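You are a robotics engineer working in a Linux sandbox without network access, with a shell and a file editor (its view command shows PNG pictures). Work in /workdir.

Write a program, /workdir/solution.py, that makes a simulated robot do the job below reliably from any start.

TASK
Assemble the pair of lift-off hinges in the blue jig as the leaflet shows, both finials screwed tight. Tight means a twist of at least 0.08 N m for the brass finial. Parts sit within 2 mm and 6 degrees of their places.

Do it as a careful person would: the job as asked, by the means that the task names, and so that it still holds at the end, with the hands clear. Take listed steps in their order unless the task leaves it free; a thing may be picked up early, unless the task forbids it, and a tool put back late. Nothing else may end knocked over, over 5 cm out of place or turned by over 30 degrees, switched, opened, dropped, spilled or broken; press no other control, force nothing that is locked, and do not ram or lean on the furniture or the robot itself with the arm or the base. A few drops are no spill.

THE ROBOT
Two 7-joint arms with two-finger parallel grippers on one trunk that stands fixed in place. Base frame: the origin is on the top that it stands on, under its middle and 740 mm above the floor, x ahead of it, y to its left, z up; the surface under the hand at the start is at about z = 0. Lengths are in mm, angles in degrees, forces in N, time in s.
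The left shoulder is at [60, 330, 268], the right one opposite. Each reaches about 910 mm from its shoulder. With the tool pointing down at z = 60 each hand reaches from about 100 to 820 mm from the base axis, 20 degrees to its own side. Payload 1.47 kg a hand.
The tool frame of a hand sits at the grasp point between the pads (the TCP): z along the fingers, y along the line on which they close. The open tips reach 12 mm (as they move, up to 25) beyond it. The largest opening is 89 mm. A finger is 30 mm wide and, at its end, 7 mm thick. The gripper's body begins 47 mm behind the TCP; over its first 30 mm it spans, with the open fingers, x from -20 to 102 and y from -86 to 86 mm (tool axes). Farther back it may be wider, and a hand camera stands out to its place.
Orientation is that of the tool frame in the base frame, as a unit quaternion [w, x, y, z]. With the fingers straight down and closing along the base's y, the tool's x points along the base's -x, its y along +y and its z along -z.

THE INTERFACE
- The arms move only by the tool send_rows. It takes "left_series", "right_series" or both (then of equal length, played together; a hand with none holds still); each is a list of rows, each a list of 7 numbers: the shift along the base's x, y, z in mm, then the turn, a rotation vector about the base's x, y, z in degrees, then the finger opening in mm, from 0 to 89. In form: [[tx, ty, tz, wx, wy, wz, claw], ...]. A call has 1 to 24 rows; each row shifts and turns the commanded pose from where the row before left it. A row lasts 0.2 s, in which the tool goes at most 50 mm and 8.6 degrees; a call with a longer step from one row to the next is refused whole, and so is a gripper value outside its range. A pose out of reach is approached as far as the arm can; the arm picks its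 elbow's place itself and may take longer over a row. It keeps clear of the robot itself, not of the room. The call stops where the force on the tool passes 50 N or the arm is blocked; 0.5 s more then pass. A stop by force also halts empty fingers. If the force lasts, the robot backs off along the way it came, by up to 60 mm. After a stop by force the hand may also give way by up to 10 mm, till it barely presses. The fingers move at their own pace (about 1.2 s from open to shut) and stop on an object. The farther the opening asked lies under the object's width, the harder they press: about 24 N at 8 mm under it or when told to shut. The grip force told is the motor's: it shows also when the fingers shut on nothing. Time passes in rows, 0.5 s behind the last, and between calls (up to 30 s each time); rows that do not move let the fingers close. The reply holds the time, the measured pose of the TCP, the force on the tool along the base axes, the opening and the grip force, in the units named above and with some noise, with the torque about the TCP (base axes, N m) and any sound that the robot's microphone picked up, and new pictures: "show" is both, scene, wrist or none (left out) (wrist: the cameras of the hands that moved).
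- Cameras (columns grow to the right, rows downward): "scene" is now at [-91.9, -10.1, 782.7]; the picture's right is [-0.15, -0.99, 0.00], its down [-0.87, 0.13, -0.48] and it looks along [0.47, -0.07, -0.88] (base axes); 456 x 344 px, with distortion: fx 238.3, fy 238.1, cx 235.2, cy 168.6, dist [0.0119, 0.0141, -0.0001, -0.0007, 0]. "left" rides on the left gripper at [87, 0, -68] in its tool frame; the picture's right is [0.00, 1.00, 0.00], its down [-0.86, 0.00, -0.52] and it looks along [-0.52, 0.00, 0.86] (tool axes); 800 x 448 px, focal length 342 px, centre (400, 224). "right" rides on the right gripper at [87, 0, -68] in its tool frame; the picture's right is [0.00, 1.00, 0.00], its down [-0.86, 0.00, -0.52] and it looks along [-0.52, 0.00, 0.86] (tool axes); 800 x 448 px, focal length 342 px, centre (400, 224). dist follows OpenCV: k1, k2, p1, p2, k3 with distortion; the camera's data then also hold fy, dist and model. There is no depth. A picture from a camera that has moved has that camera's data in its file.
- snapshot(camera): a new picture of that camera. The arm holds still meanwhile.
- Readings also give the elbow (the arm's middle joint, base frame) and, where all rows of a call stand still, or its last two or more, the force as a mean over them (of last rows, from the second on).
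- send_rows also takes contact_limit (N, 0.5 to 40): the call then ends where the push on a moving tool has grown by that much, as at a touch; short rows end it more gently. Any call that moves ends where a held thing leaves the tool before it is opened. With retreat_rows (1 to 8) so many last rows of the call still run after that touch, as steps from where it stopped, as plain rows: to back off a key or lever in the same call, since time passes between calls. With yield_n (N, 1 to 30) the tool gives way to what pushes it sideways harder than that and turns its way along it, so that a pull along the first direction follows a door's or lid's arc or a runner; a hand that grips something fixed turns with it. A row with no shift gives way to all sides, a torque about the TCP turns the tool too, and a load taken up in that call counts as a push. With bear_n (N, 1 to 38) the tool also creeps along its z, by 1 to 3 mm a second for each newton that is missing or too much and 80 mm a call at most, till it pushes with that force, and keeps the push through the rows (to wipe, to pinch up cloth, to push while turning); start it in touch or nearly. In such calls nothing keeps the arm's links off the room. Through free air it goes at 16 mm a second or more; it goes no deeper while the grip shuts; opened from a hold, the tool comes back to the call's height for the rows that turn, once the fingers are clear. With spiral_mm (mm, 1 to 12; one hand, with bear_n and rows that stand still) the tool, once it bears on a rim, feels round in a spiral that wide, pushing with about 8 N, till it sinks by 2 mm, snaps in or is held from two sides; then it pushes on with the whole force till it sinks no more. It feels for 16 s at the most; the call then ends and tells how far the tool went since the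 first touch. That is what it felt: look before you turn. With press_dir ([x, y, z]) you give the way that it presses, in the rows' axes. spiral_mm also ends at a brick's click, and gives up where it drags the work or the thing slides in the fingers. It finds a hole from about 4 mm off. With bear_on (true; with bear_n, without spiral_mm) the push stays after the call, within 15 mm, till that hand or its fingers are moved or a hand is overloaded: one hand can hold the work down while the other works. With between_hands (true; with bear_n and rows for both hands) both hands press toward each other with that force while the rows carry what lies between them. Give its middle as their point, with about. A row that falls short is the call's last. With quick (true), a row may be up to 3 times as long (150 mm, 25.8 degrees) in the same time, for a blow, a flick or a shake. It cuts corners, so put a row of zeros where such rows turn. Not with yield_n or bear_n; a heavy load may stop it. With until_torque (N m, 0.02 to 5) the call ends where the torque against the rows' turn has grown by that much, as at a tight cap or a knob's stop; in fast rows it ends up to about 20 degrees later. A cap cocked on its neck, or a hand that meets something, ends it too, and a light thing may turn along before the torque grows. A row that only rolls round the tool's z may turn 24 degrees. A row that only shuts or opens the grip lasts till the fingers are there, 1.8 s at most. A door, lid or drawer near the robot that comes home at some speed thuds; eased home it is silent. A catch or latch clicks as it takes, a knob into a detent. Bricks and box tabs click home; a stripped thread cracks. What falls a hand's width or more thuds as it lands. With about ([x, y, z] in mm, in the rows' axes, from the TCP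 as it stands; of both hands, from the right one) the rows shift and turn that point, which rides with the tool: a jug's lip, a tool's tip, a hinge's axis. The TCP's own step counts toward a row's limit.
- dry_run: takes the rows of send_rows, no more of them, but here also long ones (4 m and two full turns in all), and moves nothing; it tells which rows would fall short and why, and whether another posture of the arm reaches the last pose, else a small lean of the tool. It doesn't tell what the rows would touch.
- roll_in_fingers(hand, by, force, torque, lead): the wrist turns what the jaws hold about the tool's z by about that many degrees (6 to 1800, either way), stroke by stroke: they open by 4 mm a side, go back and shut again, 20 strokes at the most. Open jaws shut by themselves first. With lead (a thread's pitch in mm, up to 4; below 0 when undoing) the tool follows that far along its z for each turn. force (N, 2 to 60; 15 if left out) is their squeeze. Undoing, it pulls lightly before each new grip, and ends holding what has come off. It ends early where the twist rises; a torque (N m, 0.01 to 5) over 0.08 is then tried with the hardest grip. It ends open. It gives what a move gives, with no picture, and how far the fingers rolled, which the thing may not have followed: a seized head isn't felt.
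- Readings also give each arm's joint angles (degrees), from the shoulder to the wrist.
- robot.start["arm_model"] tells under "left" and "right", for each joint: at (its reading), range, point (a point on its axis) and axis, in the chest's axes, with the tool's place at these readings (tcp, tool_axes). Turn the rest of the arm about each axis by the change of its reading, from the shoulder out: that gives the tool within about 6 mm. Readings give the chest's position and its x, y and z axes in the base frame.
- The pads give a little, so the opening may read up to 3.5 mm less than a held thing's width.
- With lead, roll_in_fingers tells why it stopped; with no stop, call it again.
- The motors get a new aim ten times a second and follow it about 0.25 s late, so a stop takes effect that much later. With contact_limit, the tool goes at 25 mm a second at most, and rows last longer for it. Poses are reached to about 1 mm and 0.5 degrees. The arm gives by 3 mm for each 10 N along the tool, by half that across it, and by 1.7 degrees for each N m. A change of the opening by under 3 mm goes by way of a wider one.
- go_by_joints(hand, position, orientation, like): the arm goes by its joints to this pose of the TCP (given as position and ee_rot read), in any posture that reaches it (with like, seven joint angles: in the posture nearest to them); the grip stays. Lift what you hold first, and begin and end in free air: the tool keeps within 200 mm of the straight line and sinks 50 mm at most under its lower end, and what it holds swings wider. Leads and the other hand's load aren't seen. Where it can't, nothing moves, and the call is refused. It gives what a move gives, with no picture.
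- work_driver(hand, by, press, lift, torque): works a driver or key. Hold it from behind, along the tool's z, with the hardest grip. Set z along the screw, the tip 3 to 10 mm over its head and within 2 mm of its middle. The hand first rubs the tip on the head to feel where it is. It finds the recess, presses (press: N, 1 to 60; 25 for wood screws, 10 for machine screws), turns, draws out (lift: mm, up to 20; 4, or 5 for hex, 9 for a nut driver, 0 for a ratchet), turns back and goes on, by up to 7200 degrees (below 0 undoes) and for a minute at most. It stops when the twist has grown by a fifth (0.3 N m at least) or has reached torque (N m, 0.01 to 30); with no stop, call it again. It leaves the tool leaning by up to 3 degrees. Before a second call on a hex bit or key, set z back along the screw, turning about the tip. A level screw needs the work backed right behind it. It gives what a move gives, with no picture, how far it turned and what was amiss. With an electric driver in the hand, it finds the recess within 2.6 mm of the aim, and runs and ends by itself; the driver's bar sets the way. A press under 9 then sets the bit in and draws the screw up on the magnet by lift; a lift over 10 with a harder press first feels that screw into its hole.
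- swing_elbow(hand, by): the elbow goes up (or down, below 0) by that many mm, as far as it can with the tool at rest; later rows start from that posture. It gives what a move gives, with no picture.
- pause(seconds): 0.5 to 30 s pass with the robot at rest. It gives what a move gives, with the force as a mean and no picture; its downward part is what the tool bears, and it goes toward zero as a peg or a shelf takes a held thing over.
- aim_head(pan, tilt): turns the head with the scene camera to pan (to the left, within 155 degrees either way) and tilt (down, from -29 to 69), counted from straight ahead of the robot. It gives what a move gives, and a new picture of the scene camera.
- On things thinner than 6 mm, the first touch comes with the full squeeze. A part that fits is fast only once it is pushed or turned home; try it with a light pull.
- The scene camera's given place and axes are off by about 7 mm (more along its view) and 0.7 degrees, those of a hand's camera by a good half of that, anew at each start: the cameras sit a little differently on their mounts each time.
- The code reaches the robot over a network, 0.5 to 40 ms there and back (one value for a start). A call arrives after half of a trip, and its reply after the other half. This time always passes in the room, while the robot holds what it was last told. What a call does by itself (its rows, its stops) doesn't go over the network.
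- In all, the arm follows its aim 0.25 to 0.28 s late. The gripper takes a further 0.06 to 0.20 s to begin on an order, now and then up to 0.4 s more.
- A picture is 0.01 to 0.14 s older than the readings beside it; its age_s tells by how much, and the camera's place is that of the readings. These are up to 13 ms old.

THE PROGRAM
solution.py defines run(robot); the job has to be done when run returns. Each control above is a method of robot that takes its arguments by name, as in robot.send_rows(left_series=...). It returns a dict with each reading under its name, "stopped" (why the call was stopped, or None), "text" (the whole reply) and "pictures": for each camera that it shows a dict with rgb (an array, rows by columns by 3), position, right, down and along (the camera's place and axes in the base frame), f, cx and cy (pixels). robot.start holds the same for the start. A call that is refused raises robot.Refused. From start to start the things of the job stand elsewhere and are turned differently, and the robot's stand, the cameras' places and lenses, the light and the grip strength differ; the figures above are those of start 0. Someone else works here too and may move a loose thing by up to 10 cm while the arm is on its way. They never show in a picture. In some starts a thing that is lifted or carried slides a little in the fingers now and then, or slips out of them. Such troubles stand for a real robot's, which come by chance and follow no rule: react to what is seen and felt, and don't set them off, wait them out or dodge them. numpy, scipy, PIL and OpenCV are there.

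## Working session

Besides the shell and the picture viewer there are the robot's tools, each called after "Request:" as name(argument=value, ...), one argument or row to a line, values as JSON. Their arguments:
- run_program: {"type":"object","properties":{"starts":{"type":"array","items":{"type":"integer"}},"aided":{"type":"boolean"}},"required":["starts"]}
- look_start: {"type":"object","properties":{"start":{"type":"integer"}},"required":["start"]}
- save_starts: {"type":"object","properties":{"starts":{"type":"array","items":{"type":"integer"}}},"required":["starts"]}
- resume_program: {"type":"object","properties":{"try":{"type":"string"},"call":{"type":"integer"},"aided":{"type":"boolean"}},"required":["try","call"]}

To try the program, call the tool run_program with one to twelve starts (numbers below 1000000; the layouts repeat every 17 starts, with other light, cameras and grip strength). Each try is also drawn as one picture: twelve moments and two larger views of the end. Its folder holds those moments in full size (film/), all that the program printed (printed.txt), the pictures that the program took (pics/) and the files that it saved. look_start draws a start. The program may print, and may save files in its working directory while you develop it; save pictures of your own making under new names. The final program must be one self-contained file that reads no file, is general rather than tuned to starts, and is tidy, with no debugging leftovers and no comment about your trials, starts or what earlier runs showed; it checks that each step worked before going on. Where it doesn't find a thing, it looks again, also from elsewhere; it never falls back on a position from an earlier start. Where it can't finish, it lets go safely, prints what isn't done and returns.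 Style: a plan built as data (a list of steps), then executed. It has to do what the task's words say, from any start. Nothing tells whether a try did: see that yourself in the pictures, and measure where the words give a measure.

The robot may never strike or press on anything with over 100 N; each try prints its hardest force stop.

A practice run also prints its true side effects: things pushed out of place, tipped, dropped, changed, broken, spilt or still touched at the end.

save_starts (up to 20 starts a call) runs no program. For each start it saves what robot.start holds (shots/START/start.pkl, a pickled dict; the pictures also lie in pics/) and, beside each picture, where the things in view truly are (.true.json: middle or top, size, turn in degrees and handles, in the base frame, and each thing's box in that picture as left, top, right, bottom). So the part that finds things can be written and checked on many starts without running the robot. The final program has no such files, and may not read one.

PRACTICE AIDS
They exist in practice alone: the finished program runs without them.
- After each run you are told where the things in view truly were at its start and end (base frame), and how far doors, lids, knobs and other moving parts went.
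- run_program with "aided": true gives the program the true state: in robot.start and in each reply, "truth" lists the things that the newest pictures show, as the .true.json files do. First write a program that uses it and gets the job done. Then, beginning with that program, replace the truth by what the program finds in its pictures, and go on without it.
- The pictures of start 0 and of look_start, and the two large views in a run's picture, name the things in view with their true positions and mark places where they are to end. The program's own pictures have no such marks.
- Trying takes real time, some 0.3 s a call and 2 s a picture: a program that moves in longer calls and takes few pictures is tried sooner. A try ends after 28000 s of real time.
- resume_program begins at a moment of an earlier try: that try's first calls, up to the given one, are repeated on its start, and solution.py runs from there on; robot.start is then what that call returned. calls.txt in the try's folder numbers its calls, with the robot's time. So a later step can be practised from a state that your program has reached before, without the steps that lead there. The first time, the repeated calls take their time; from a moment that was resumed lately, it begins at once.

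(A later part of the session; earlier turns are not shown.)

```bash
cd /workdir; cat src/80_job.py
```

```text
# ---------------------------------------------------------------- handling the parts

HOVER = 45.0
TIGHT = 0.12                                    # N m, with a margin over the twist that is asked for
IN_FINGERS = (3, 0.1, 0.05, 0.1, 0.05, 0.1)     # the slack of a part that has not slid, in the tool's axes
SLID = (5, 0.3, 5, 1, 10, 1)


def pads(width):
    """The middle of the pads' ends, in the tool's axes."""
    return Pose(None, (0, 0, tip_reach(width) - 8))


def settled(planned, seen, width):
    """A hold as shutting fingers leave it: centred and squared by them, and otherwise as seen."""
    slide = pads(width).step_to(seen @ planned.inv() @ pads(width)) * (1, 0, 1, 0, 1, 0)
    return pads(width).nudged(slide) @ pads(width).inv() @ planned


class Job:
    def __init__(self, robot):
        self.robot, self.bench, self.random = robot, Bench(), np.random.default_rng(2)
        self.crew = Crew(robot, self.bench)

    # Taking hold

    def room_for(self, grasp, part, others):
        """How far the hand stays from other things on its way down to a grasp; 0 if there is no way."""
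        room = 8.0
        for opening, height in ((grasp.width, 2.5), *((grasp.opening, height) for height in (2.5, 10, 25, HOVER))):
            hand = Body("hand", hand_shape(round(opening)), grasp.tool.shifted(height * Z))
            if hand.heights.min() < 1 or opening > grasp.width and hand.room([part], 3) < 3:
                return 0
            room = hand.room(others, room)
            if room < 1.2:
                return 0
        return room

    def station_poses(self, arm, part, hold):
        """The tool's poses that put a part so held in its place, with the fingers astride the plates; the best first."""
        tools = [part.goal @ Pose(turn(Z, spin)) @ hold.inv() for spin in ((0,) if "leaf" in part.kind else (90, 270))]
        return sorted(tools, key=arm.strain)

    def ways_to_take(self, part, body, others):
        """The ranks, arms and grasps for a part that lies like body; the best first."""
        ways = []
        for grasp in grasps_of(body):
            ranks = [(3 * grasp.use + grasp.cost + arm.strain(grasp.tool) + norm(arm.wrist(grasp.tool)) / 500, arm)
                     for arm in self.crew.arms]
            ways += [(rank + (grasp.use == FIT and arm.strain(self.station_poses(arm, part, grasp.hold)[0])), arm, grasp)
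                     for rank, arm in ranks]
        rooms = ((way, self.room_for(way[2], body, others)) for way in sorted(ways, key=lambda way: way[0]))
        ways = [(rank + 4 / room + 0.4 * part.failures * self.random.random(), arm, grasp)
                for (rank, arm, grasp), room in itertools.islice((pair for pair in rooms if pair[1]), 40)]
        return sorted(ways, key=lambda way: way[0])

    def take(self, part):
        """Shuts a hand on the part where it lies."""
        others = self.bench.obstacles(part)
        ways = self.ways_to_take(part, part, others)
        rows, (arm, _, _, grasp) = self.crew.reach_for((arm, grasp.tool.shifted(HOVER * Z), [grasp.tool], grasp) for _, arm, grasp in ways)
        arm.grip(grasp.opening)
        arm.go(rows)
        part.sure = False
        seen = Search(part.kind, [arm.look()], self.bench.known(part), part.middle).confirm(part.pose, FLAT)
        if seen.merit < 0.35 or norm(seen.middle - part.middle) > 4:
            raise Trouble(f"the {part.name} is not where it was")
        change = seen.pose @ part.pose.inv()
        tool, part.pose = Pose(grasp.tool.R, change.at(grasp.tool.p)), change @ grasp.part_pose
        grazing = Body("hand", hand_shape(round(grasp.width)), tool).room([self.bench.table, *others]) < 0.8
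        arm.creep(tool.shifted(18 * Z), 0.8)
        arm.creep(tool.shifted(6 * Z), 0.4)
        if arm.feel(tool.shifted(-3 * grazing * Z), 4, 1.5):
            if arm.pose.p[2] > tool.p[2] + 4:
                raise Trouble(f"the fingers met something on their way to the {part.name}")
            arm.move(arm.aim.shifted((tip_reach(grasp.width) - tip_reach(grasp.opening) + 0.1) * Z))
        self.clasp(arm, part, grasp)
        return arm

    def clasp(self, arm, part, grasp):
        arm.grip(0)
        if not max(1.5, grasp.width - 4) < arm.opening < grasp.width + 2.5:
            arm.grip(grasp.opening)
            raise Trouble(f"the fingers did not shut on the {part.name} as they should")
        arm.load, arm.use, arm.hold = part, grasp.use, settled(grasp.hold, arm.pose.inv() @ part.pose, grasp.width)

    def lift(self, arm):
        """Draws a part that was just taken out of what it stood in."""
        if arm.feel(arm.aim.shifted(35 * Z), 20, 5):
            self.let_go(arm)
            raise Trouble("the part does not come free")

    def let_go(self, arm):
        arm.load = None
        arm.grip(arm.opening + 14)

    def check_hold(self, arm, views, slack):
        """Fits the part in the fingers to pictures, the first of them from its own hand. Returns their support."""
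        part, pivot = arm.load, views[0].tool @ pads(arm.opening)
        screens = [Body("hand", hand_shape(round(arm.opening), False), views[0].tool)]
        slides = [(0, 0, 0)] + [(x, z, tilt) for x in (0, -4, 4) for z in (0, 4) for tilt in (0, -8, 8)][1:] * (slack is SLID)
        bodies = []
        for x, z, tilt in slides:
            slid = pivot.nudged(vec(x, 0, z, 0, tilt, 0))
            bodies.append(part.moved(slid @ pivot.inv() @ views[0].tool @ arm.hold, slack, slid))
            fit(bodies[-1:], views, (6, 4, 2, 2), screens, spacing=1.5)
        best = max(bodies, key=lambda body: body.support + 0.04 * (body is bodies[0]))
        arm.hold = views[0].tool.inv() @ best.pose
        return best.support

    # Turning a part upright

    def meetings(self, giver, taker):
        """Poses for both hands, and the taker's spin, at which a long part can change hands; the best first."""
        part, options = giver.load, []
        in_hand = axes_from(giver.hold.R[:, 2], Z)
        for x, swing, slope in itertools.product((300, 350), (0, 20, -20, 40, -40), (45, 30, 60)):
            R = axes_from(turn(Z, swing) @ turn(X, taker.side * (slope - 90)) @ Z, -Z) @ in_hand.T
            tool = Pose(R, vec(x, 0, 225) - R @ giver.hold.at(part.shape.middle))
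            for spin in (0, 180) if "leaf" in part.kind else range(0, 360, 45):
                grip = tool_from_above(part.kind, spin)
                taking = tool @ giver.hold @ grip
                rank = (giver.strain(tool) + taker.strain(taking) + ("leaf" in part.kind) * spin / 400
                        + taker.strain(self.station_poses(taker, part, grip.inv())[0]))
                options.append((rank + 0.2 * part.failures * self.random.random(), tool, taking, grip))
        for _, tool, taking, grip in sorted(options, key=lambda option: option[0]):
            hand = Body("hand", hand_shape(25), taking)
            if self.crew.room(giver, tool) >= 15 and hand.room(giver.bodies(tool)[:1] + self.bench.obstacles(part)) >= 12:
                if taker.can_follow(taker.sweep([taking.nudged(vec(0, 0, -90, 0, 0, 0)), taking])):
                    yield giver, tool, [], grip

    def hand_over(self, giver):
        """The other hand takes the part by its upper end."""
        part, taker = giver.load, self.crew.other(giver)
        self.crew.park(taker)
        giver.use = SHIFT if part.failures % 3 == 2 else PASS
        rows, (_, _, _, grip) = self.crew.reach_for(self.meetings(giver, taker))
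        giver.go(rows)

        def behind(distance):
            return (part.pose @ grip).nudged(vec(0, 0, -distance, 0, 0, 0))

        width = FROM_ABOVE[part.kind][2]
        taker.grip(width + 21)
        taker.go(self.crew.reach_for([(taker, behind(100), [behind(0)])])[0])
        try:
            views = [giver.look(), taker.look()]
            self.check_hold(giver, views, SLID)
            giver.grip(0)
            taker.move(behind(50), 15)
            self.check_hold(giver, [giver.look(), taker.look(), views[1]], SLID)
            giver.grip(0)
            taker.creep(behind(30), 0.8)
            taker.creep(behind(0))
            self.clasp(taker, part, Grasp(FIT, behind(0), part.pose, width, 0))
        except Trouble:
            taker.move(taker.aim.nudged(vec(0, 0, -70, 0, 0, 0)), 15)
            raise
        self.let_go(giver)
        giver.move(giver.aim.nudged(vec(0, 0, -60, 0, 0, 0)), 12)
        self.check_hold(taker, [taker.look(), giver.look()], SLID)
        self.crew.park(giver)

    def free_places(self, arm):
        """Tool poses that set the load down on the table with room to take it again; the best first."""
        part, bench = arm.load, self.bench
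        others, axis = bench.obstacles(part) + bench.hinges(), part.pose.R[:, 2]
        upright = arm.use in (FIT, STAND)
        R = rotation_between(axis, Z if upright else axis * (1, 1, 0)) @ part.pose.R
        height = (part.shape.middle @ R.T - part.shape.probes @ R.T)[:, 2].max()
        spots = bench.jig.p + [(x, y, 10) for x in range(-200, 151, 25) for y in range(-400, 401, 25)]
        spare = np.min([body.gap(spots) for body in others], axis=0) - np.ptp(part.shape.bounds, axis=0).max() / 2
        options = []
        for (spot, clear), yaw in itertools.product(zip(spots[spare > 18], spare[spare > 18]), range(0, 360, 30)):
            pose = Pose(turn(Z, yaw) @ R, vec(*spot[:2], height) - turn(Z, yaw) @ R @ part.shape.middle)
            tool = pose @ arm.hold.inv()
            options.append((arm.strain(tool) + 25 / min(clear, 60) + norm(spot - part.middle) / 600, pose, tool))
        for _, pose, tool in sorted(options, key=lambda option: option[0]):
            hand = Body("hand", hand_shape(round(arm.opening + 14)), tool)
            if hand.room(others) >= 10:
                ways = self.ways_to_take(part, part.moved(pose), others)
                if any(grasp.use < SHIFT and taker.strain(grasp.tool) < 1 for _, taker, grasp in ways):
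                    yield arm, tool.shifted(25 * Z), [tool]

    def set_down(self, arm):
        part = arm.load
        rows, (_, above, _) = self.crew.reach_for(self.free_places(arm))
        arm.go(rows)
        arm.feel(above.shifted(-19 * Z), 3, 4) or arm.feel(above.shifted(-35 * Z), 2.5, 1)
        self.let_go(arm)
        arm.feel(arm.aim.shifted(35 * Z), 7, 5)
        part.sure = False

    def fetch(self, part):
        """Gets the part into a hand, held for assembly; or returns None if it turns out to be in its place."""
        for _ in range(8):
            arm = self.crew.holder(part)
            if arm is None:
                if not part.sure:
                    self.crew.find(part)
                if self.in_place(part):
                    return None
                self.lift(self.take(part))
            elif arm.use == FIT:
                return arm
            elif arm.use == PASS:
                self.hand_over(arm)
            else:
                self.set_down(arm)
        raise Trouble(f"the {part.name} cannot be taken as assembly needs it")

    # Assembly

    def in_place(self, part):
        aside, above, angle = part.off_goal()
        return aside < 2.5 and -2.5 < above < (6 if part.kind == "finial" else 2.5) and angle < 6

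    def carry_to_station(self, arm):
        """Brings the part over its place. Returns the tool's pose that would put it there, and how far aside the hinge is."""
        part, others = arm.load, self.bench.obstacles(arm.load)
        tools = [tool for tool in self.station_poses(arm, part, arm.hold) if arm.bodies(tool.shifted(Z))[0].room(others) > 0.5]
        rows, (_, _, (tool,)) = self.crew.reach_for((arm, tool.shifted((part.entry + 30) * Z), [tool]) for tool in tools)
        goal = tool @ arm.hold
        arm.go(rows)
        views = [arm.look()]
        self.check_hold(arm, views, IN_FINGERS)
        return goal @ arm.hold.inv(), self.bench.measure_hinge(part.side, views, [part])

    def lower(self, arm, tool, aside):
        """Lowers the part onto its place till it rests. Tells how far short of it that is."""
        part, entering = arm.load, tool.shifted(aside + arm.load.entry * Z)
        past_plate = -3 * part.side * self.bench.jig.R[:, 1] * (part.kind in ("ring", "door leaf"))
        arm.creep(entering.shifted(17 * Z + past_plate), 0.8)
        arm.creep(entering.shifted(7 * Z + past_plate), 0.4)
        arm.creep(entering.shifted(3 * Z), 0.4)
        if part.kind == "finial":
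            arm.feel(entering.shifted(-8 * Z), 5, 1)
        elif not arm.feel(entering.shifted(-8 * Z), 10, 2):
            arm.feel(tool.shifted(-0.5 * Z), 10, 3)
        return arm.pose.p[2] - tool.p[2]

    def seat(self, part):
        arm = self.fetch(part)
        if arm:
            short = self.lower(arm, *self.carry_to_station(arm))
            if short > part.entry - 6:
                raise Trouble(f"the {part.name} does not enter")
            self.let_go(arm)
            part.sure = False
            arm.move(arm.aim.shifted(65 * Z), 15)
            views = [arm.look()]
            goal = part.goal.shifted(self.bench.measure_hinge(part.side, views, [part]))
            seen = Search(part.kind, views, self.bench.known(part), part.middle).confirm(goal, (0.3, 0.3, 3, 0.1, 0.1, 1))
            part.pose = seen.pose
            if seen.merit < CONVINCING or not self.in_place(part):
                self.crew.find(part)
        if not self.in_place(part):
            raise Trouble(f"the {part.name} is not in its place")
        part.done = True

    def screw(self, part):
        arm = self.fetch(part)
        if arm:
            short = self.lower(arm, *self.carry_to_station(arm))
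            if not 1 < short < 7:
                raise Trouble(f"the {part.name} does not meet its thread")
        else:
            arm = self.take(part)
        arm.load, part.sure = None, False
        for _ in range(4):
            arm.read(self.robot.roll_in_fingers(hand=arm.name, by=720, lead=1.1, torque=TIGHT))
            arm.aim, arm.claw = arm.pose, arm.opening
            if arm.stopped:
                break
        tight = "rose to the torque" in (arm.stopped or "")
        arm.move(arm.aim.shifted(45 * Z), 15)
        self.crew.find(part)
        if not (tight and self.in_place(part) and part.off_goal()[1] < 2):
            raise Trouble(f"the {part.name} is not tight")
        part.done = True

    # Preparation

    def survey(self):
        crew, bench = self.crew, self.bench
        for arm in crew.arms:
            crew.park(arm)
        scene = next((view for view in crew.scene() if bench.glimpse_jig(view)), None)
        if scene is None:
            raise Trouble("the jig is nowhere to be seen")
        views = crew.overview()
        bench.measure_fixtures(views)
        bench.measure_leaflet(views, scene)
        bench.list_parts(views)

    def make_room(self, part):
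        """Moves a loose part that the hinges would stand on, or would keep the hands from."""
        for _ in range(3):
            if not self.crew.holder(part):
                if not part.sure:
                    self.crew.find(part)
                hinges = self.bench.hinges()
                now, later = (min((way[0] for way in self.ways_to_take(part, part, self.bench.obstacles(part) + more)), default=99)
                              for more in ([], hinges))
                if part.room(hinges) > 8 and later < now + 0.7:
                    return
                self.lift(self.take(part))
            self.set_down(self.crew.holder(part))
        raise Trouble(f"the {part.name} stays in the way")

    def attempt(self, step, *parts):
        """Does a step, trying anew after trouble. Tells whether it worked."""
        for _ in range(8):
            try:
                getattr(self, step)(*parts)
                return True
            except (Trouble, self.robot.Refused) as trouble:
                print(f"{step}: {trouble}")
                for part in parts:
                    part.sure, part.failures = False, part.failures + 1
        return False


PLAN = [("make_room", kind, side) for kind in ("finial", "door leaf") for side in (1, -1)]
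PLAN += [("seat", kind, side) for kind in ("frame leaf", "pin", "ring", "door leaf") for side in (1, -1)]
PLAN += [("screw", "finial", side) for side in (1, -1)]


def run(robot):
    job = Job(robot)
    if job.attempt("survey"):
        for step, kind, side in PLAN:
            if not job.attempt(step, job.bench.parts[kind, side]):
                print(f"Not done: {step} {kind} {side}")
                break
    for arm in job.crew.arms:
        job.crew.park(arm)
```

```bash
cd /workdir; cat src/10_geometry.py src/20_shapes.py
```

```text
import functools
import itertools
import math

import cv2
import numpy as np
from scipy.spatial.transform import Rotation

X, Y, Z = np.eye(3)
HANDS = ("left", "right")


# ---------------------------------------------------------------- geometry

def vec(*values):
    return np.array(values, float)


def unit(v):
    v = np.asarray(v, float)
    return v / np.maximum(np.linalg.norm(v, axis=-1, keepdims=True), 1e-9)


def norm(v):
    return float(np.linalg.norm(v))


def turn(axis, degrees):
    return Rotation.from_rotvec(unit(axis) * math.radians(degrees)).as_matrix()


def from_rotvec(degrees):
    return Rotation.from_rotvec(np.radians(degrees)).as_matrix()


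def to_rotvec(R):
    return np.degrees(Rotation.from_matrix(R).as_rotvec())


def angle_between(a, b):
    return math.degrees(math.acos(np.clip(unit(a) @ unit(b), -1, 1)))


def rotation_between(a, b):
    """The least rotation that takes the direction a to b."""
    return turn(np.cross(a, b) + 1e-9 * X, angle_between(a, b))


def axes_from(z, x):
    """The right-handed axes with this z, and with x as near to the given one as can be."""
    z = unit(z)
    y = np.cross(z, x)
    if norm(y) < 1e-6:
        y = np.cross(z, np.roll(z, 1) + vec(0.1, 0.2, 0.3))
    y = unit(y)
    return np.column_stack([np.cross(y, z), y, z])


class Pose:
    """A rigid placement: axes R and origin p."""

    def __init__(self, R=None, p=(0, 0, 0)):
        self.R = np.eye(3) if R is None else np.array(R, float)
        self.p = np.array(p, float)

    def __matmul__(self, other):
        return Pose(self.R @ other.R, self.R @ other.p + self.p)

    def inv(self):
        return Pose(self.R.T, -self.R.T @ self.p)

    def at(self, points):
        return np.asarray(points, float) @ self.R.T + self.p

    def local(self, points):
        return (np.asarray(points, float) - self.p) @ self.R

    def shifted(self, by):
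        return Pose(self.R, self.p + by)

    def nudged(self, step):
        """Moved by three lengths and three angles in its own axes."""
        return self @ Pose(from_rotvec(step[3:]), step[:3])

    def step_to(self, other):
        between = self.inv() @ other
        return np.r_[between.p, to_rotvec(between.R)]

    def toward(self, other, share):
        spin = to_rotvec(other.R @ self.R.T)
        return Pose(from_rotvec(spin * share) @ self.R, self.p + (other.p - self.p) * share)


class Shape:
    """A rigid thing: the edges that pictures show of it, and the solids that it is made of."""

    def __init__(self):
        self.lines, self.circles, self.rods, self.domes, self.boxes = [], [], [], [], []

    def bounds(self):
        spans = [*self.boxes, *(((-r, -r, z0), (r, r, z1)) for z0, z1, r in self.rods),
                 *(((-r, -r, z - r), (r, r, z + r)) for z, r in self.domes)]
        return np.min([lo for lo, _ in spans], axis=0), np.max([hi for _, hi in spans], axis=0)

    @property
    def middle(self):
        return np.mean(self.bounds, axis=0)

    def skin(self):
        """300 points spread evenly over the surface, and for each its share of the area, along the normal."""
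        lo, hi = self.bounds
        depth = norm(hi - lo) / 100
        points = np.random.default_rng(0).uniform(lo - depth, hi + depth, (200000, 3))
        gap = self.distance(points)
        points, gap = (values[(gap > 0) & (gap < depth)][:12000] for values in (points, gap))
        normals = unit(np.stack([self.distance(points + 0.01 * axis) - gap for axis in (X, Y, Z)], -1))
        points = points - normals * gap[:, None]
        keys, nearest, owner, chosen = np.c_[points, 3 * depth * normals], np.full(len(points), np.inf), 0, []
        for i in range(300):
            chosen.append(nearest.argmax())
            apart = ((keys - keys[chosen[-1]]) ** 2).sum(axis=1)
            owner, nearest = np.where(apart < nearest, i, owner), np.minimum(apart, nearest)
        areas = np.stack([np.bincount(owner, normals[:, axis], 300) for axis in range(3)], -1)
        return points[chosen], areas / len(points)

    def probes(self):
        """Points along the edges of the solids, for telling how near they come to other solids."""
        wire = Shape()
        for lo, hi in self.boxes:
            wire.box(lo, hi)
        for z0, z1, radius in self.rods:
            for z in np.linspace(z0, z1, 2 + int((z1 - z0) / max(radius, 8))):
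                wire.circle((0, 0, z), radius)
        for (z, radius), axis in itertools.product(self.domes, (X, Y)):
            wire.circle((0, 0, z), radius, axis)
        spacing = np.clip(np.ptp(self.bounds, axis=0).max() / 20, 3, 6)
        return np.vstack([wire.outline(X, spacing)[0], *(end for line in wire.lines for end in line)])

    def loop(self, *corners):
        self.lines += [(vec(*a), vec(*b)) for a, b in zip(corners, corners[1:] + corners[:1])]

    def box(self, a, b, edges="all"):
        lo, hi = np.minimum(a, b).astype(float), np.maximum(a, b).astype(float)
        self.boxes.append((lo, hi))
        ring = [(lo[0], lo[1]), (hi[0], lo[1]), (hi[0], hi[1]), (lo[0], hi[1])]
        if edges:
            self.loop(*[(x, y, hi[2]) for x, y in ring])
        if edges == "all":
            self.loop(*[(x, y, lo[2]) for x, y in ring])
            self.lines += [(vec(x, y, lo[2]), vec(x, y, hi[2])) for x, y in ring]

    def circle(self, centre, radius, axis=Z):
        self.circles.append((vec(*centre), radius, axes_from(axis, X)))

    def rod(self, z0, z1, radius, rims):
        """A cylinder round the shape's z axis; rims are the circles at both ends, as (radius, depth)."""
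        sunk = max(depth for _, depth in rims)
        self.rods.append((z0 + sunk, z1 - sunk, radius))
        for rim, depth in rims:
            self.circle((0, 0, z0 + depth), rim)
            self.circle((0, 0, z1 - depth), rim)

    def outline(self, eye, spacing):
        """Points and tangents on all edges and silhouettes, as seen from eye (own axes)."""
        lines = list(self.lines)
        reach = max(norm(eye[:2]), 1e-6)
        for z0, z1, radius in self.rods:
            spread = math.acos(min(radius / reach, 1.0))
            for side in (-spread, spread):
                a = math.atan2(eye[1], eye[0]) + side
                foot = vec(radius * math.cos(a), radius * math.sin(a), 0)
                lines.append((foot + z0 * Z, foot + z1 * Z))
        circles = list(self.circles)
        for z, radius in self.domes:
            sight = eye - z * Z
            near = radius / norm(sight)
            circles.append((z * Z + sight * near ** 2, radius * math.sqrt(1 - near ** 2), axes_from(sight, X)))
        points, tangents = [], []
        for a, b in lines:
            count = max(1, int(norm(b - a) / spacing + 0.37))
            points.append(a + np.outer((np.arange(count) + 0.5) / count, b - a))
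            tangents.append(np.tile(unit(b - a), (count, 1)))
        for centre, radius, axes in circles:
            count = max(8, int(2 * math.pi * radius / spacing + 0.37))
            a = np.arange(count) * 2 * math.pi / count
            points.append(centre + radius * np.c_[np.cos(a), np.sin(a)] @ axes[:, :2].T)
            tangents.append(np.c_[-np.sin(a), np.cos(a)] @ axes[:, :2].T)
        return np.vstack(points), np.vstack(tangents)

    def hides(self, points, eye, swell=-0.2):
        """Which points lie behind one of the solids, grown by swell, as seen from eye (own axes)."""
        sight = eye - points
        sight = np.where(np.abs(sight) < 1e-9, 1e-9, sight)
        hidden = np.zeros(len(points), bool)

        def slab(lo, hi, columns):
            a = (lo - swell - points[:, columns]) / sight[:, columns]
            b = (hi + swell - points[:, columns]) / sight[:, columns]
            return np.minimum(a, b).max(axis=1), np.maximum(a, b).min(axis=1)

        def round_span(offset, direction, radius):
            aa = (direction ** 2).sum(axis=1)
            middle = -(offset * direction).sum(axis=1) / aa
            half = np.sqrt(np.maximum(middle ** 2 - ((offset ** 2).sum(axis=1) - (radius + swell) ** 2) / aa, 0))
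            return middle - half, middle + half

        spans = [slab(lo, hi, slice(0, 3)) for lo, hi in self.boxes]
        for z0, z1, radius in self.rods:
            (a, b), (c, d) = slab(z0, z1, slice(2, 3)), round_span(points[:, :2], sight[:, :2], radius)
            spans.append((np.maximum(a, c), np.minimum(b, d)))
        spans += [round_span(points - z * Z, sight, radius) for z, radius in self.domes]
        for enter, leave in spans:
            hidden |= np.maximum(enter, 0) < np.minimum(leave, 1) - 1e-9
        return hidden

    def distance(self, points):
        """The signed distance of points (own axes) from the solids."""
        def boxed(q):
            return np.linalg.norm(np.maximum(q, 0), axis=-1) + np.minimum(q.max(axis=-1), 0)

        gaps = [boxed(np.maximum(lo - points, points - hi)) for lo, hi in self.boxes]
        radial, height = np.hypot(points[..., 0], points[..., 1]), points[..., 2]
        gaps += [boxed(np.stack([radial - r, np.maximum(z0 - height, height - z1)], -1)) for z0, z1, r in self.rods]
        gaps += [np.hypot(radial, height - z) - r for z, r in self.domes]
        return np.min(gaps, axis=0)


# ---------------------------------------------------------------- the things of the job (mm)
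# The jig's axes: x across it, y along it to the left. A part's z is its axis as assembled,
# from its lower end; a leaf's x points from the knuckle to the plate.

JIG_TOP, BLOCK_TOP, STATION = 10.0, 24.0, 66.0
KNUCKLE, LEAF_HEIGHT, RING_HEIGHT, PIN_LENGTH = 47.0, 100.0, 6.0, 76.0


def slotted_blocks(shape, side, floor, top, walls, slots, pockets):
    for spans, gap in ((slots, 4.2), (pockets, 10.2)):
        for (y0, y1), half in itertools.product(spans, (1, -1)):
            shape.box((half * gap, side * y0, floor), (half * 17, side * y1, top), "top")
    for y0, y1 in walls:
        shape.box((-17, side * y0, floor), (17, side * y1, top), "top")


def jig_shape():
    shape = Shape()
    shape.box((-36, -149.9, 0.8), (36, 149.9, 9.3))
    for side in (1, -1):
        slotted_blocks(shape, side, 9, 28, [(18.3, 23.8), (118.2, 123.6)], [(25.5, 55.8), (76.2, 116.5)], [(57.5, 74.5)])
        for x in (-26, 26):
            shape.box((x - 6, side * 134, 9), (x + 6, side * 146, 16), None)
    return shape


def rack_shape(side):
    shape = Shape()
    shape.box((-27.8, -87.7, 0.8), (27.8, 87.7, 7.6))
    slotted_blocks(shape, side, 7, 36.5, [(-77.4, -71.9), (-9.9, -4.4), (18.4, 23.9), (75.8, 81.4)],
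                   [(-51.7, -11.5), (25.6, 55.8)], [(-70.1, -53.3), (57.4, 74.2)])
    return shape


def block_shape(side):
    shape = Shape()
    shape.box((-20.1, -70.1, 0.8), (20.1, 70.1, BLOCK_TOP))
    shape.circle((0, side * 45, BLOCK_TOP), 4)
    return shape


def leaf_shape(knuckle_from, width, hole_columns):
    shape = Shape()
    shape.rod(knuckle_from, knuckle_from + KNUCKLE, 8, [(8, 0.5), (7.5, 0), (5.3, 0), (4.2, 1.1)])
    shape.box((8.2, -1.5, 0), (width, 1.5, LEAF_HEIGHT))
    outer, inner = hole_columns
    for (x, z), y in itertools.product(((outer, 12), (inner, 37), (inner, 63), (outer, 88)), (1.5, -1.5)):
        shape.circle((x, y, z), 2, Y)
    return shape


def pin_shape():
    shape = Shape()
    shape.rod(0, PIN_LENGTH, 3.9, [(3.9, 0.9), (3, 0)])
    return shape


def ring_shape():
    shape = Shape()
    shape.rod(0, RING_HEIGHT, 7.9, [(7.9, 0.1), (4.5, 0)])
    return shape


def finial_shape():
    shape = Shape()
    shape.rod(0, 6, 3.3, [(3, 0)])
    shape.rod(5, 19, 8.3, [(8.3, 0.8)])
    shape.domes.append((19, 7.5))
    return shape


def solid(boxes=(), rods=()):
    shape = Shape()
    shape.rods = list(rods)
    for a, b in boxes:
        shape.box(a, b)
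    return shape


SHAPES = {"frame leaf": leaf_shape(0, 50, (38, 29)), "door leaf": leaf_shape(53, 40, (30, 22)),
          "pin": pin_shape(), "ring": ring_shape(), "finial": finial_shape(),
          "jig": jig_shape(), "leaflet": solid([((0, -210, 0), (1.5, 210, 297))])}
FIXTURES = ("jig", "rack", "block")
COLOURS = {"frame leaf": "steel", "door leaf": "steel", "pin": "steel", "ring": "brass", "finial": "brass",
           "jig": "blue", "leaflet": "paper"}


def tip_reach(opening):
    """How far the finger tips stand beyond the TCP: the fingers swing on 55 mm links."""
    return math.sqrt(55 ** 2 - ((min(opening, 89) - 18) / 2) ** 2) - 30


@functools.lru_cache(maxsize=None)
def hand_shape(opening, whole=True):
    """The fingers with their links and, for the whole hand, its body, camera and wrist, in the tool's axes."""
    tip, half, boxes = tip_reach(opening), opening / 2, [((-20, -50, -80), (20, 50, -47))]
    for s in (1, -1):
        boxes += [((-15.5, s * half, tip - 40), (15.5, s * (half + 7), tip)),
                  ((-10, s * half, tip - 40), (10, s * (half + 13), tip - 14)),
                  ((-17, s * (half + 2), tip - 54), (17, s * (half + 20), tip - 36)),
                  ((-17, s * (half + 8), -75), (17, s * (half + 35), tip - 50))]
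    if not whole:
        return solid(boxes)
    boxes += [((-40, -62, -150), (40, 62, -77)), ((-62, -35, -145), (-30, 35, -92)), ((40, -46, -105), (106, 46, -50))]
    return solid(boxes, [(-325, -150, 55)])
```

```bash
cd /workdir; cat src/30_vision.py src/40_search.py
```

```text
# ---------------------------------------------------------------- pictures, and fitting shapes to them

MOUNT = Pose(turn(Z, 90) @ turn(X, -31.14), (86.69, 0, -67.91))   # a hand camera's design place on the tool


class Calibration:
    """What a camera's given pose is off by: on its mount, and as a shift against the arm's own readings."""

    def __init__(self):
        self.mount = np.zeros(6)
        self.shift = np.zeros(3)


class View:
    """One picture with its camera."""

    def __init__(self, picture, calibration, opening=None):
        self.rgb = np.asarray(picture["rgb"])
        axes = np.column_stack([picture["right"], picture["down"], picture["along"]])
        self.given = Pose(Rotation.from_matrix(axes).as_matrix(), picture["position"])
        self.focal = vec(picture["f"], picture.get("fy", picture["f"]))
        self.centre = vec(picture["cx"], picture["cy"]) - 0.5
        self.size = vec(*self.rgb.shape[1::-1])
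        self.calibration = calibration
        self.opening = opening

    @property
    def camera(self):
        return self.given.nudged(self.calibration.mount).shifted(self.calibration.shift)

    @property
    def tool(self):
        """Where the hand that bears the camera stood."""
        return (self.given @ MOUNT.inv()).shifted(self.calibration.shift)

    def features(self):
        """Brightness and two colour differences, in which edges are sought."""
        tone = (self.rgb.astype(np.float32) / 255 + 0.01) ** 0.6
        red, green, blue = tone[..., 0], tone[..., 1], tone[..., 2]
        return np.dstack([cv2.GaussianBlur(tone.mean(axis=2), (0, 0), 0.6),
                          cv2.GaussianBlur(red - blue, (0, 0), 1.0) * 0.6,
                          cv2.GaussianBlur(green - (red + blue) / 2, (0, 0), 1.0) * 0.6])

    def patches(self, level):
        """For each patch of 4 x 4 pixels, the point behind it at this height."""
        return self.on_level(np.stack(np.meshgrid(*(np.arange(1.5, size, 4) for size in self.size)), -1), level)

    def uncovered(self, bodies, level=0.0):
        points = self.patches(level)
        return self.sees(points.reshape(-1, 3), bodies, 0).reshape(points.shape[:2])

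    def colours(self):
        """For each colour, how well each pixel fits it, from -1 to 1. The table top serves as white balance."""
        red, green, blue = np.moveaxis(np.log(cv2.GaussianBlur(self.rgb.astype(np.float32), (0, 0), 0.8) + 4), -1, 0)
        tones, floor = np.dstack([blue - red, green - (red + blue) / 2, green]), self.patches(0)
        table = (np.abs(floor[..., 0] - 275) < 145) & (np.abs(floor[..., 1]) < 600) & self.uncovered([])
        cool, yellow, light = np.moveaxis(tones - np.median(tones[2::4, 2::4][table | ~table.any()], axis=0), -1, 0)
        grey = np.minimum((cool - 0.18) / 0.07, (0.7 - cool) / 0.1)
        fits = {"steel": np.minimum(grey, (light + 0.5) / 0.2), "paper": np.minimum(grey + 0.5, (light - 0.3) / 0.1),
                "brass": np.minimum((yellow - 0.16) / 0.06, (-cool - 0.15) / 0.15), "blue": (cool - 0.8) / 0.15}
        return {name: np.clip(values, -1, 1).astype(np.float16) for name, values in fits.items()}

    def evidence(self, colour, free):
        """The fit to a colour on the free patches, and 0 elsewhere."""
        free = cv2.erode(free.astype(np.uint8), np.ones((3, 3), np.uint8), borderValue=0)
        return self.colours[colour] * cv2.resize(free, self.rgb.shape[1::-1], interpolation=cv2.INTER_NEAREST)

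    def pick(self, image, points):
        column, row = np.moveaxis(np.clip(self.project(points) + 0.5, 0, self.size - 1).astype(int), -1, 0)
        return image[row, column].astype(np.float32)

    def project(self, points):
        q = self.camera.local(points)
        return q[..., :2] / np.maximum(q[..., 2:], 1.0) * self.focal + self.centre

    def rays(self, pixels):
        flat = (np.asarray(pixels, float) - self.centre) / self.focal
        return unit(np.concatenate([flat, np.ones(flat.shape[:-1] + (1,))], -1) @ self.camera.R.T)

    def on_level(self, pixels, z):
        """Where the rays through these pixels meet the height z."""
        rays, eye = self.rays(pixels), self.camera.p
        return eye + rays * ((z - eye[2]) / np.minimum(rays[..., 2:], -0.05))

    def sees(self, points, others=(), margin=6):
        """Which points are in the picture, and hidden neither by the fingers nor by the other bodies."""
        camera, pixels = self.camera, self.project(points)
        seen = (camera.local(points)[:, 2] > 25) & np.all((pixels > margin) & (pixels < self.size - margin), axis=1)
        screens = [(body.shape, body.pose, -0.2) for body in others]
        if self.opening is not None:
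            screens.append((hand_shape(round(self.opening), False), self.tool, -0.3))
        for shape, pose, swell in screens:
            if seen.any():
                seen[seen] = ~shape.hides(pose.local(points[seen]), pose.local(camera.p), swell)
        return seen

    def find_edges(self, pixels, normals, reach):
        """For each pixel, the offset along its normal to the likeliest edge, and that edge's contrast."""
        steps = np.arange(-reach - 1, reach + 1.01, 0.5)
        profile = 0
        for aside in (-1.5, 0, 1.5):
            start = pixels + aside * normals[:, ::-1] * (-1, 1)
            at = (start[:, None] + steps[None, :, None] * normals[:, None]).astype(np.float32)
            profile = profile + cv2.remap(self.features, at[..., 0], at[..., 1], cv2.INTER_CUBIC,
                                          borderMode=cv2.BORDER_REPLICATE) / 3
        slope, steps = np.linalg.norm(profile[:, 2:] - profile[:, :-2], axis=2), steps[1:-1]
        inner = slope[:, 1:-1]
        peaks = (inner > slope[:, :-2]) & (inner >= slope[:, 2:])
        merit = peaks * np.sqrt(inner) * np.exp(-0.5 * (steps[1:-1] / (0.6 * reach)) ** 2)
        best, row = merit.argmax(axis=1) + 1, np.arange(len(pixels))
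        before, peak, after = slope[row, best - 1], slope[row, best], slope[row, best + 1]
        found = merit.max(axis=1) > 0
        offset = steps[best] + 0.25 * (before - after) / np.minimum(before - 2 * peak + after, -1e-9)
        return offset * found, peak * found


FREE = (20, 20, 20, 20, 20, 20)
FLAT = (10, 10, 0.01, 0.01, 0.01, 10)


class Body:
    """A shape at a place. A fit may move it by slack: three lengths and three angles in the axes of a pivot."""

    def __init__(self, kind, shape, pose, slack=FREE, pivot=None):
        self.kind, self.shape, self.pose, self.slack = kind, shape, pose, vec(*slack)
        self.pivot = pose.inv() @ (pivot or pose)
        self.support = 0.0       # the share of its visible outline that the last fit found edges for
        self.cover = 0.0         # how much of its colour the pictures show inside its silhouette
        self.merit = 0.0         # how well edges and colour together bear out its pose

    @property
    def middle(self):
        return self.pose.at(self.shape.middle)

    @property
    def heights(self):
        return self.pose.at(self.shape.probes)[:, 2]

    def gap(self, points):
        return self.shape.distance(self.pose.local(points))

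    def moved(self, pose, slack=FREE, pivot=None):
        return Body(self.kind, self.shape, pose, slack, pivot)

    def room(self, others, enough=15.0):
        """How far it stays from the nearest of the other bodies, up to enough."""
        least = enough
        for other in others:
            if other.gap(self.middle) - norm(np.ptp(self.shape.bounds, axis=0)) / 2 < least:
                for a, b in ((self, other), (other, self)):
                    points, (lo, hi) = (b.pose.inv() @ a.pose).at(a.shape.probes), b.shape.bounds
                    points = points[np.all((points > lo - enough) & (points < hi + enough), axis=1)]
                    least = min(least, b.shape.distance(points).min(initial=least))
        return least


def match_edges(body, view, others, reach, spacing):
    """Outline points of the body, the picture edges near them, and how the two draw apart as a point moves."""
    camera = view.camera
    points, tangents = body.shape.outline(body.pose.local(camera.p), spacing)
    points, tangents = body.pose.at(points), tangents @ body.pose.R.T
    seen = view.sees(points, [body, *others])
    points, tangents = points[seen], tangents[seen]
    pixels = view.project(points)
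    along = view.project(points + 0.1 * tangents) - pixels
    across_view = np.linalg.norm(along, axis=1) * camera.local(points)[:, 2] > 0.02 * view.focal[0]
    if across_view.sum() < 4:
        return None
    points, pixels, normals = points[across_view], pixels[across_view], unit(along[across_view])[:, ::-1] * (1, -1)
    offset, contrast = view.find_edges(pixels, normals, reach)
    q = camera.local(points)
    gain = np.c_[normals, -(normals * q[:, :2]).sum(axis=1) / q[:, 2]] * view.focal[0] / q[:, 2:]
    return points, gain @ camera.R.T, offset, contrast


def fit(bodies, views, reaches=(6, 4, 2, 2), others=(), calibrations=(), spacing=2.0):
    """Moves the bodies, and corrects the given calibrations, till outlines lie on the pictures' edges."""
    size = 6 * len(bodies) + 6 * len(calibrations)
    slack = np.concatenate([body.slack for body in bodies] + [(3, 3, 3, 0.5, 0.5, 0.5)] * len(calibrations))
    stiffness, starts, degree = 1 / slack ** 2, [body.pose @ body.pivot for body in bodies], math.pi / 180
    for reach in reaches:
        pivots = [body.pose @ body.pivot for body in bodies]
        rows, facts = [np.zeros((0, size))], [np.zeros((0, 4))]
        for view, (i, body) in itertools.product(views, enumerate(bodies)):
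            match = match_edges(body, view, [b for b in (*bodies, *others) if b is not body], reach, spacing)
            if match is None:
                continue
            points, gain, offset, contrast = match
            row = np.zeros((len(points), size))
            row[:, 6 * i:6 * i + 6] = np.c_[gain @ pivots[i].R, np.cross(points - pivots[i].p, gain) @ pivots[i].R * degree]
            if view.calibration in calibrations:
                at, camera = 6 * (len(bodies) + calibrations.index(view.calibration)), view.camera
                row[:, at:at + 6] = -np.c_[gain @ camera.R, np.cross(points - camera.p, gain) @ camera.R * degree]
            rows.append(row)
            facts.append(np.c_[offset, contrast, np.linalg.norm(gain, axis=1), np.full(len(row), i)])
        rows, (offset, contrast, scale, owner) = np.vstack(rows), np.vstack(facts).T
        moved = np.concatenate([start.step_to(pivot) for start, pivot in zip(starts, pivots)]
                               + [calibration.mount for calibration in calibrations])
        trust, step = (contrast / (contrast + 0.024)) ** 2 * (contrast > 0.006), np.zeros(size)
        for softness in np.geomspace(0.6 * reach, 0.2 * reach, 8):
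            weight = trust / (1 + ((offset - rows @ step) / softness) ** 2)
            normal = rows.T @ (rows * weight[:, None]) + np.diag(stiffness)
            step = np.linalg.solve(normal, rows.T @ (weight * offset) - stiffness * moved)
        for i, body in enumerate(bodies):
            body.pose = pivots[i].nudged(step[6 * i:6 * i + 6]) @ body.pivot.inv()
        for i, calibration in enumerate(calibrations, len(bodies)):
            calibration.mount = calibration.mount + step[6 * i:6 * i + 6]
    hit = np.clip(contrast / 0.02 - 0.25, 0, 1) * np.exp(-0.5 * (offset - rows @ step) ** 2 / (0.5 + (0.22 * scale) ** 2))
    for i, body in enumerate(bodies):
        body.support = hit[owner == i].sum() / max((owner == i).sum(), 12)


# ---------------------------------------------------------------- finding things by colour and outline

class Search:
    """Looks for a kind of thing in some views, past the bodies that are already known."""

    def __init__(self, kind, views, known, spot=None):
        self.kind, self.shape, self.random = kind, SHAPES[kind], np.random.default_rng(1)
        self.near = [] if spot is None else [body for body in known if body.gap(spot) < 90]
        if spot is not None:
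            views = [view for view in views if view.sees(spot[None])[0]]
            views = sorted(views, key=lambda view: norm(view.camera.p - spot))[:5]
        self.views, self.maps = views, []
        for view in views:
            free = view.uncovered([body for body in known if body.kind not in FIXTURES])
            if self.near:
                free &= view.uncovered([body for body in self.near if body.kind in FIXTURES], spot[2] + 4)
            self.maps.append(view.evidence(COLOURS[kind], free))

    def spots(self, lo, hi, cell=3.0):
        """The middles of the patches between two corners on whose colour the views agree, largest first."""
        grid = np.stack(np.meshgrid(*(np.arange(a, b + 1, step) for a, b, step in zip(lo, hi, (cell, cell, 2 * cell))),
                                    indexing="ij"), -1)
        votes = [view.pick(image, grid) for view, image in zip(self.views, self.maps)]
        agreed = np.sum(votes, axis=0) / (np.count_nonzero(votes, axis=0) + 0.7 * (len(votes) > 1) + 1e-3)
        plan = cv2.morphologyEx((agreed.max(axis=2) > 0.45).astype(np.uint8), cv2.MORPH_CLOSE, np.ones((3, 3), np.uint8))
        count, labels, stats, _ = cv2.connectedComponentsWithStats(plan)
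        least = 0.2 * np.prod(np.sort(np.diff(self.shape.bounds, axis=0)[0])[1:]) / cell ** 2
        weight = np.maximum(agreed - 0.3, 0) ** 2
        return [np.average(grid[labels == i].reshape(-1, 3), axis=0, weights=weight[labels == i].ravel())
                for i in 1 + np.argsort(-stats[1:, cv2.CC_STAT_AREA]) if stats[i, cv2.CC_STAT_AREA] >= least]

    def cover(self, turns, middles):
        """For many poses at once: the colour evidence inside the silhouettes, and their size."""
        points, areas = self.shape.skin
        points = (points - self.shape.middle) @ turns.transpose(0, 2, 1) + middles[:, None]
        areas = areas @ turns.transpose(0, 2, 1)
        total, size = np.zeros((2, len(turns)))
        for view, image in zip(self.views, self.maps):
            values, sight = view.pick(image, points), (view.camera.p - middles) / 250
            seen = np.maximum(areas @ (sight / (sight ** 2).sum(axis=1, keepdims=True) ** 1.5)[:, :, None], 0)[..., 0]
            total, size = total + (values * seen).sum(axis=1), size + (np.abs(values) * seen).sum(axis=1)
        return total - size * 0.03 * np.maximum(-points[..., 2].min(axis=1), 0), size

    def climb(self, turns, middles, spread, keep=12):
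        """Improves the best of these poses by random steps; spread is their first size along and about the base's axes."""
        best = np.argsort(-self.cover(turns, middles)[0])[:keep]
        turns, middles = turns[best], middles[best]
        for scale in np.geomspace(1, 0.15, 16):
            steps = self.random.normal(size=(len(turns), 24, 6)) * spread * scale
            steps *= self.random.random(steps.shape) < 0.45
            steps[:, 0] = 0
            turns = from_rotvec(steps[..., 3:].reshape(-1, 3)) @ np.repeat(turns, 24, axis=0)
            middles = (middles[:, None] + steps[..., :3]).reshape(-1, 3)
            scores = self.cover(turns, middles)[0].reshape(-1, 24)
            best = (scores.argmax(axis=1) + 24 * np.arange(len(scores)))[np.argsort(-scores.max(axis=1))]
            turns, middles = turns[best], middles[best]
        return [Pose(R, middle - R @ self.shape.middle) for R, middle in zip(turns, middles)]

    def standing(self, middle, reach, yaws, axes):
        """Likely poses of a big thing that stands on the table within reach of middle, turned by up to yaws."""
        offsets = self.random.uniform(-1, 1, (1500, 3)) * (*reach, 0)
        turns = from_rotvec(np.outer(self.random.uniform(-yaws, yaws, 1500), Z)) @ axes
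        return self.climb(turns, middle + offsets, vec(*np.multiply(reach, 0.15), 0, 0, 0, 0.2 * yaws), 5)

    def judge(self, pose, reaches=(4, 2, 2), slack=FREE):
        """The thing fitted to the edges from this pose on, with a merit that is near 1 where it really lies."""
        body = Body(self.kind, self.shape, pose, slack, Pose(None, pose.at(self.shape.middle)))
        fit([body], self.views, reaches, self.near, spacing=1.5)
        total, size = self.cover(body.pose.R[None], body.middle[None])
        body.merit, body.cover = body.support * (3 + total[0] / (size[0] + 0.01)) / 4, max(total[0], 1e-6)
        return body

    def confirm(self, pose, slack):
        """The same for a pose that is expected. Upright steel mirrors what is round it, so its edges alone count."""
        body = self.judge(pose, (7, 4, 2, 2), slack)
        if COLOURS[self.kind] == "steel" and pose.R[2, 2] ** 2 > 0.5:
            body.merit = 0.85 * body.support
        return body

    def at_rest(self, body):
        """A round part fitted anew as standing, and as lying, squarely on what is under it."""
        for axis in (Z, body.pose.R[:, 2] * (1, 1, 0) + 0.01 * X):
            R = axes_from(axis, X)
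            pose = Pose(R, body.middle - R @ self.shape.middle)
            points = pose.at(self.shape.probes)
            foot = points[points[:, 2] < points[:, 2].min() + 0.5]
            drop = min([foot[:, 2].min(), *(other.gap(foot + 5 * Z).max() - 5 for other in self.near if other.kind in FIXTURES)])
            if abs(drop) < 5:
                yield self.judge(pose.shifted(-drop * Z), slack=FLAT)

    def part_at(self, spot):
        """The likeliest way in which a part lies at this spot."""
        span, middle = np.ptp(self.shape.bounds, axis=0).max(), self.shape.middle
        turns = Rotation.random(1500, self.random).as_matrix()
        middles = spot + self.random.normal(size=(1500, 3)) * (1 + span / 40)
        poses = self.climb(turns, middles, vec(*[2 + span / 20] * 3, 18, 18, 18))
        flips = [turn(axis, 180) for axis in {"ring": (), "pin": (), "finial": (X,)}.get(self.kind, (X, Y, Z))]
        poses[1:1] = [poses[0] @ Pose(flip, middle - flip @ middle) for flip in flips]
        axes, distinct = [0, 2] if "leaf" in self.kind else [2], []
        for pose in poses:
            if all(max(angle_between(pose.R[:, i], other.R[:, i]) for i in axes) > 25 for other in distinct):
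                distinct.append(pose)
        bodies = [self.judge(pose, (3 + span // 12, 3 + span // 30, 3, 2, 2)) for pose in distinct[:6]]
        if self.kind == "finial":
            bodies = [body for body in bodies if body.pose.R[2, 2] > -0.5] or bodies
        resting = [] if "leaf" in self.kind else [rest for body in bodies for rest in self.at_rest(body)]
        for body in bodies + resting:
            body.merit *= np.clip(1.3 + 0.2 * min(body.room(self.near, 1), body.heights.min()), 0.3, 1)
        return max(bodies + resting, key=lambda body: body.merit * body.cover * (1.15 if body in resting else 1))
```

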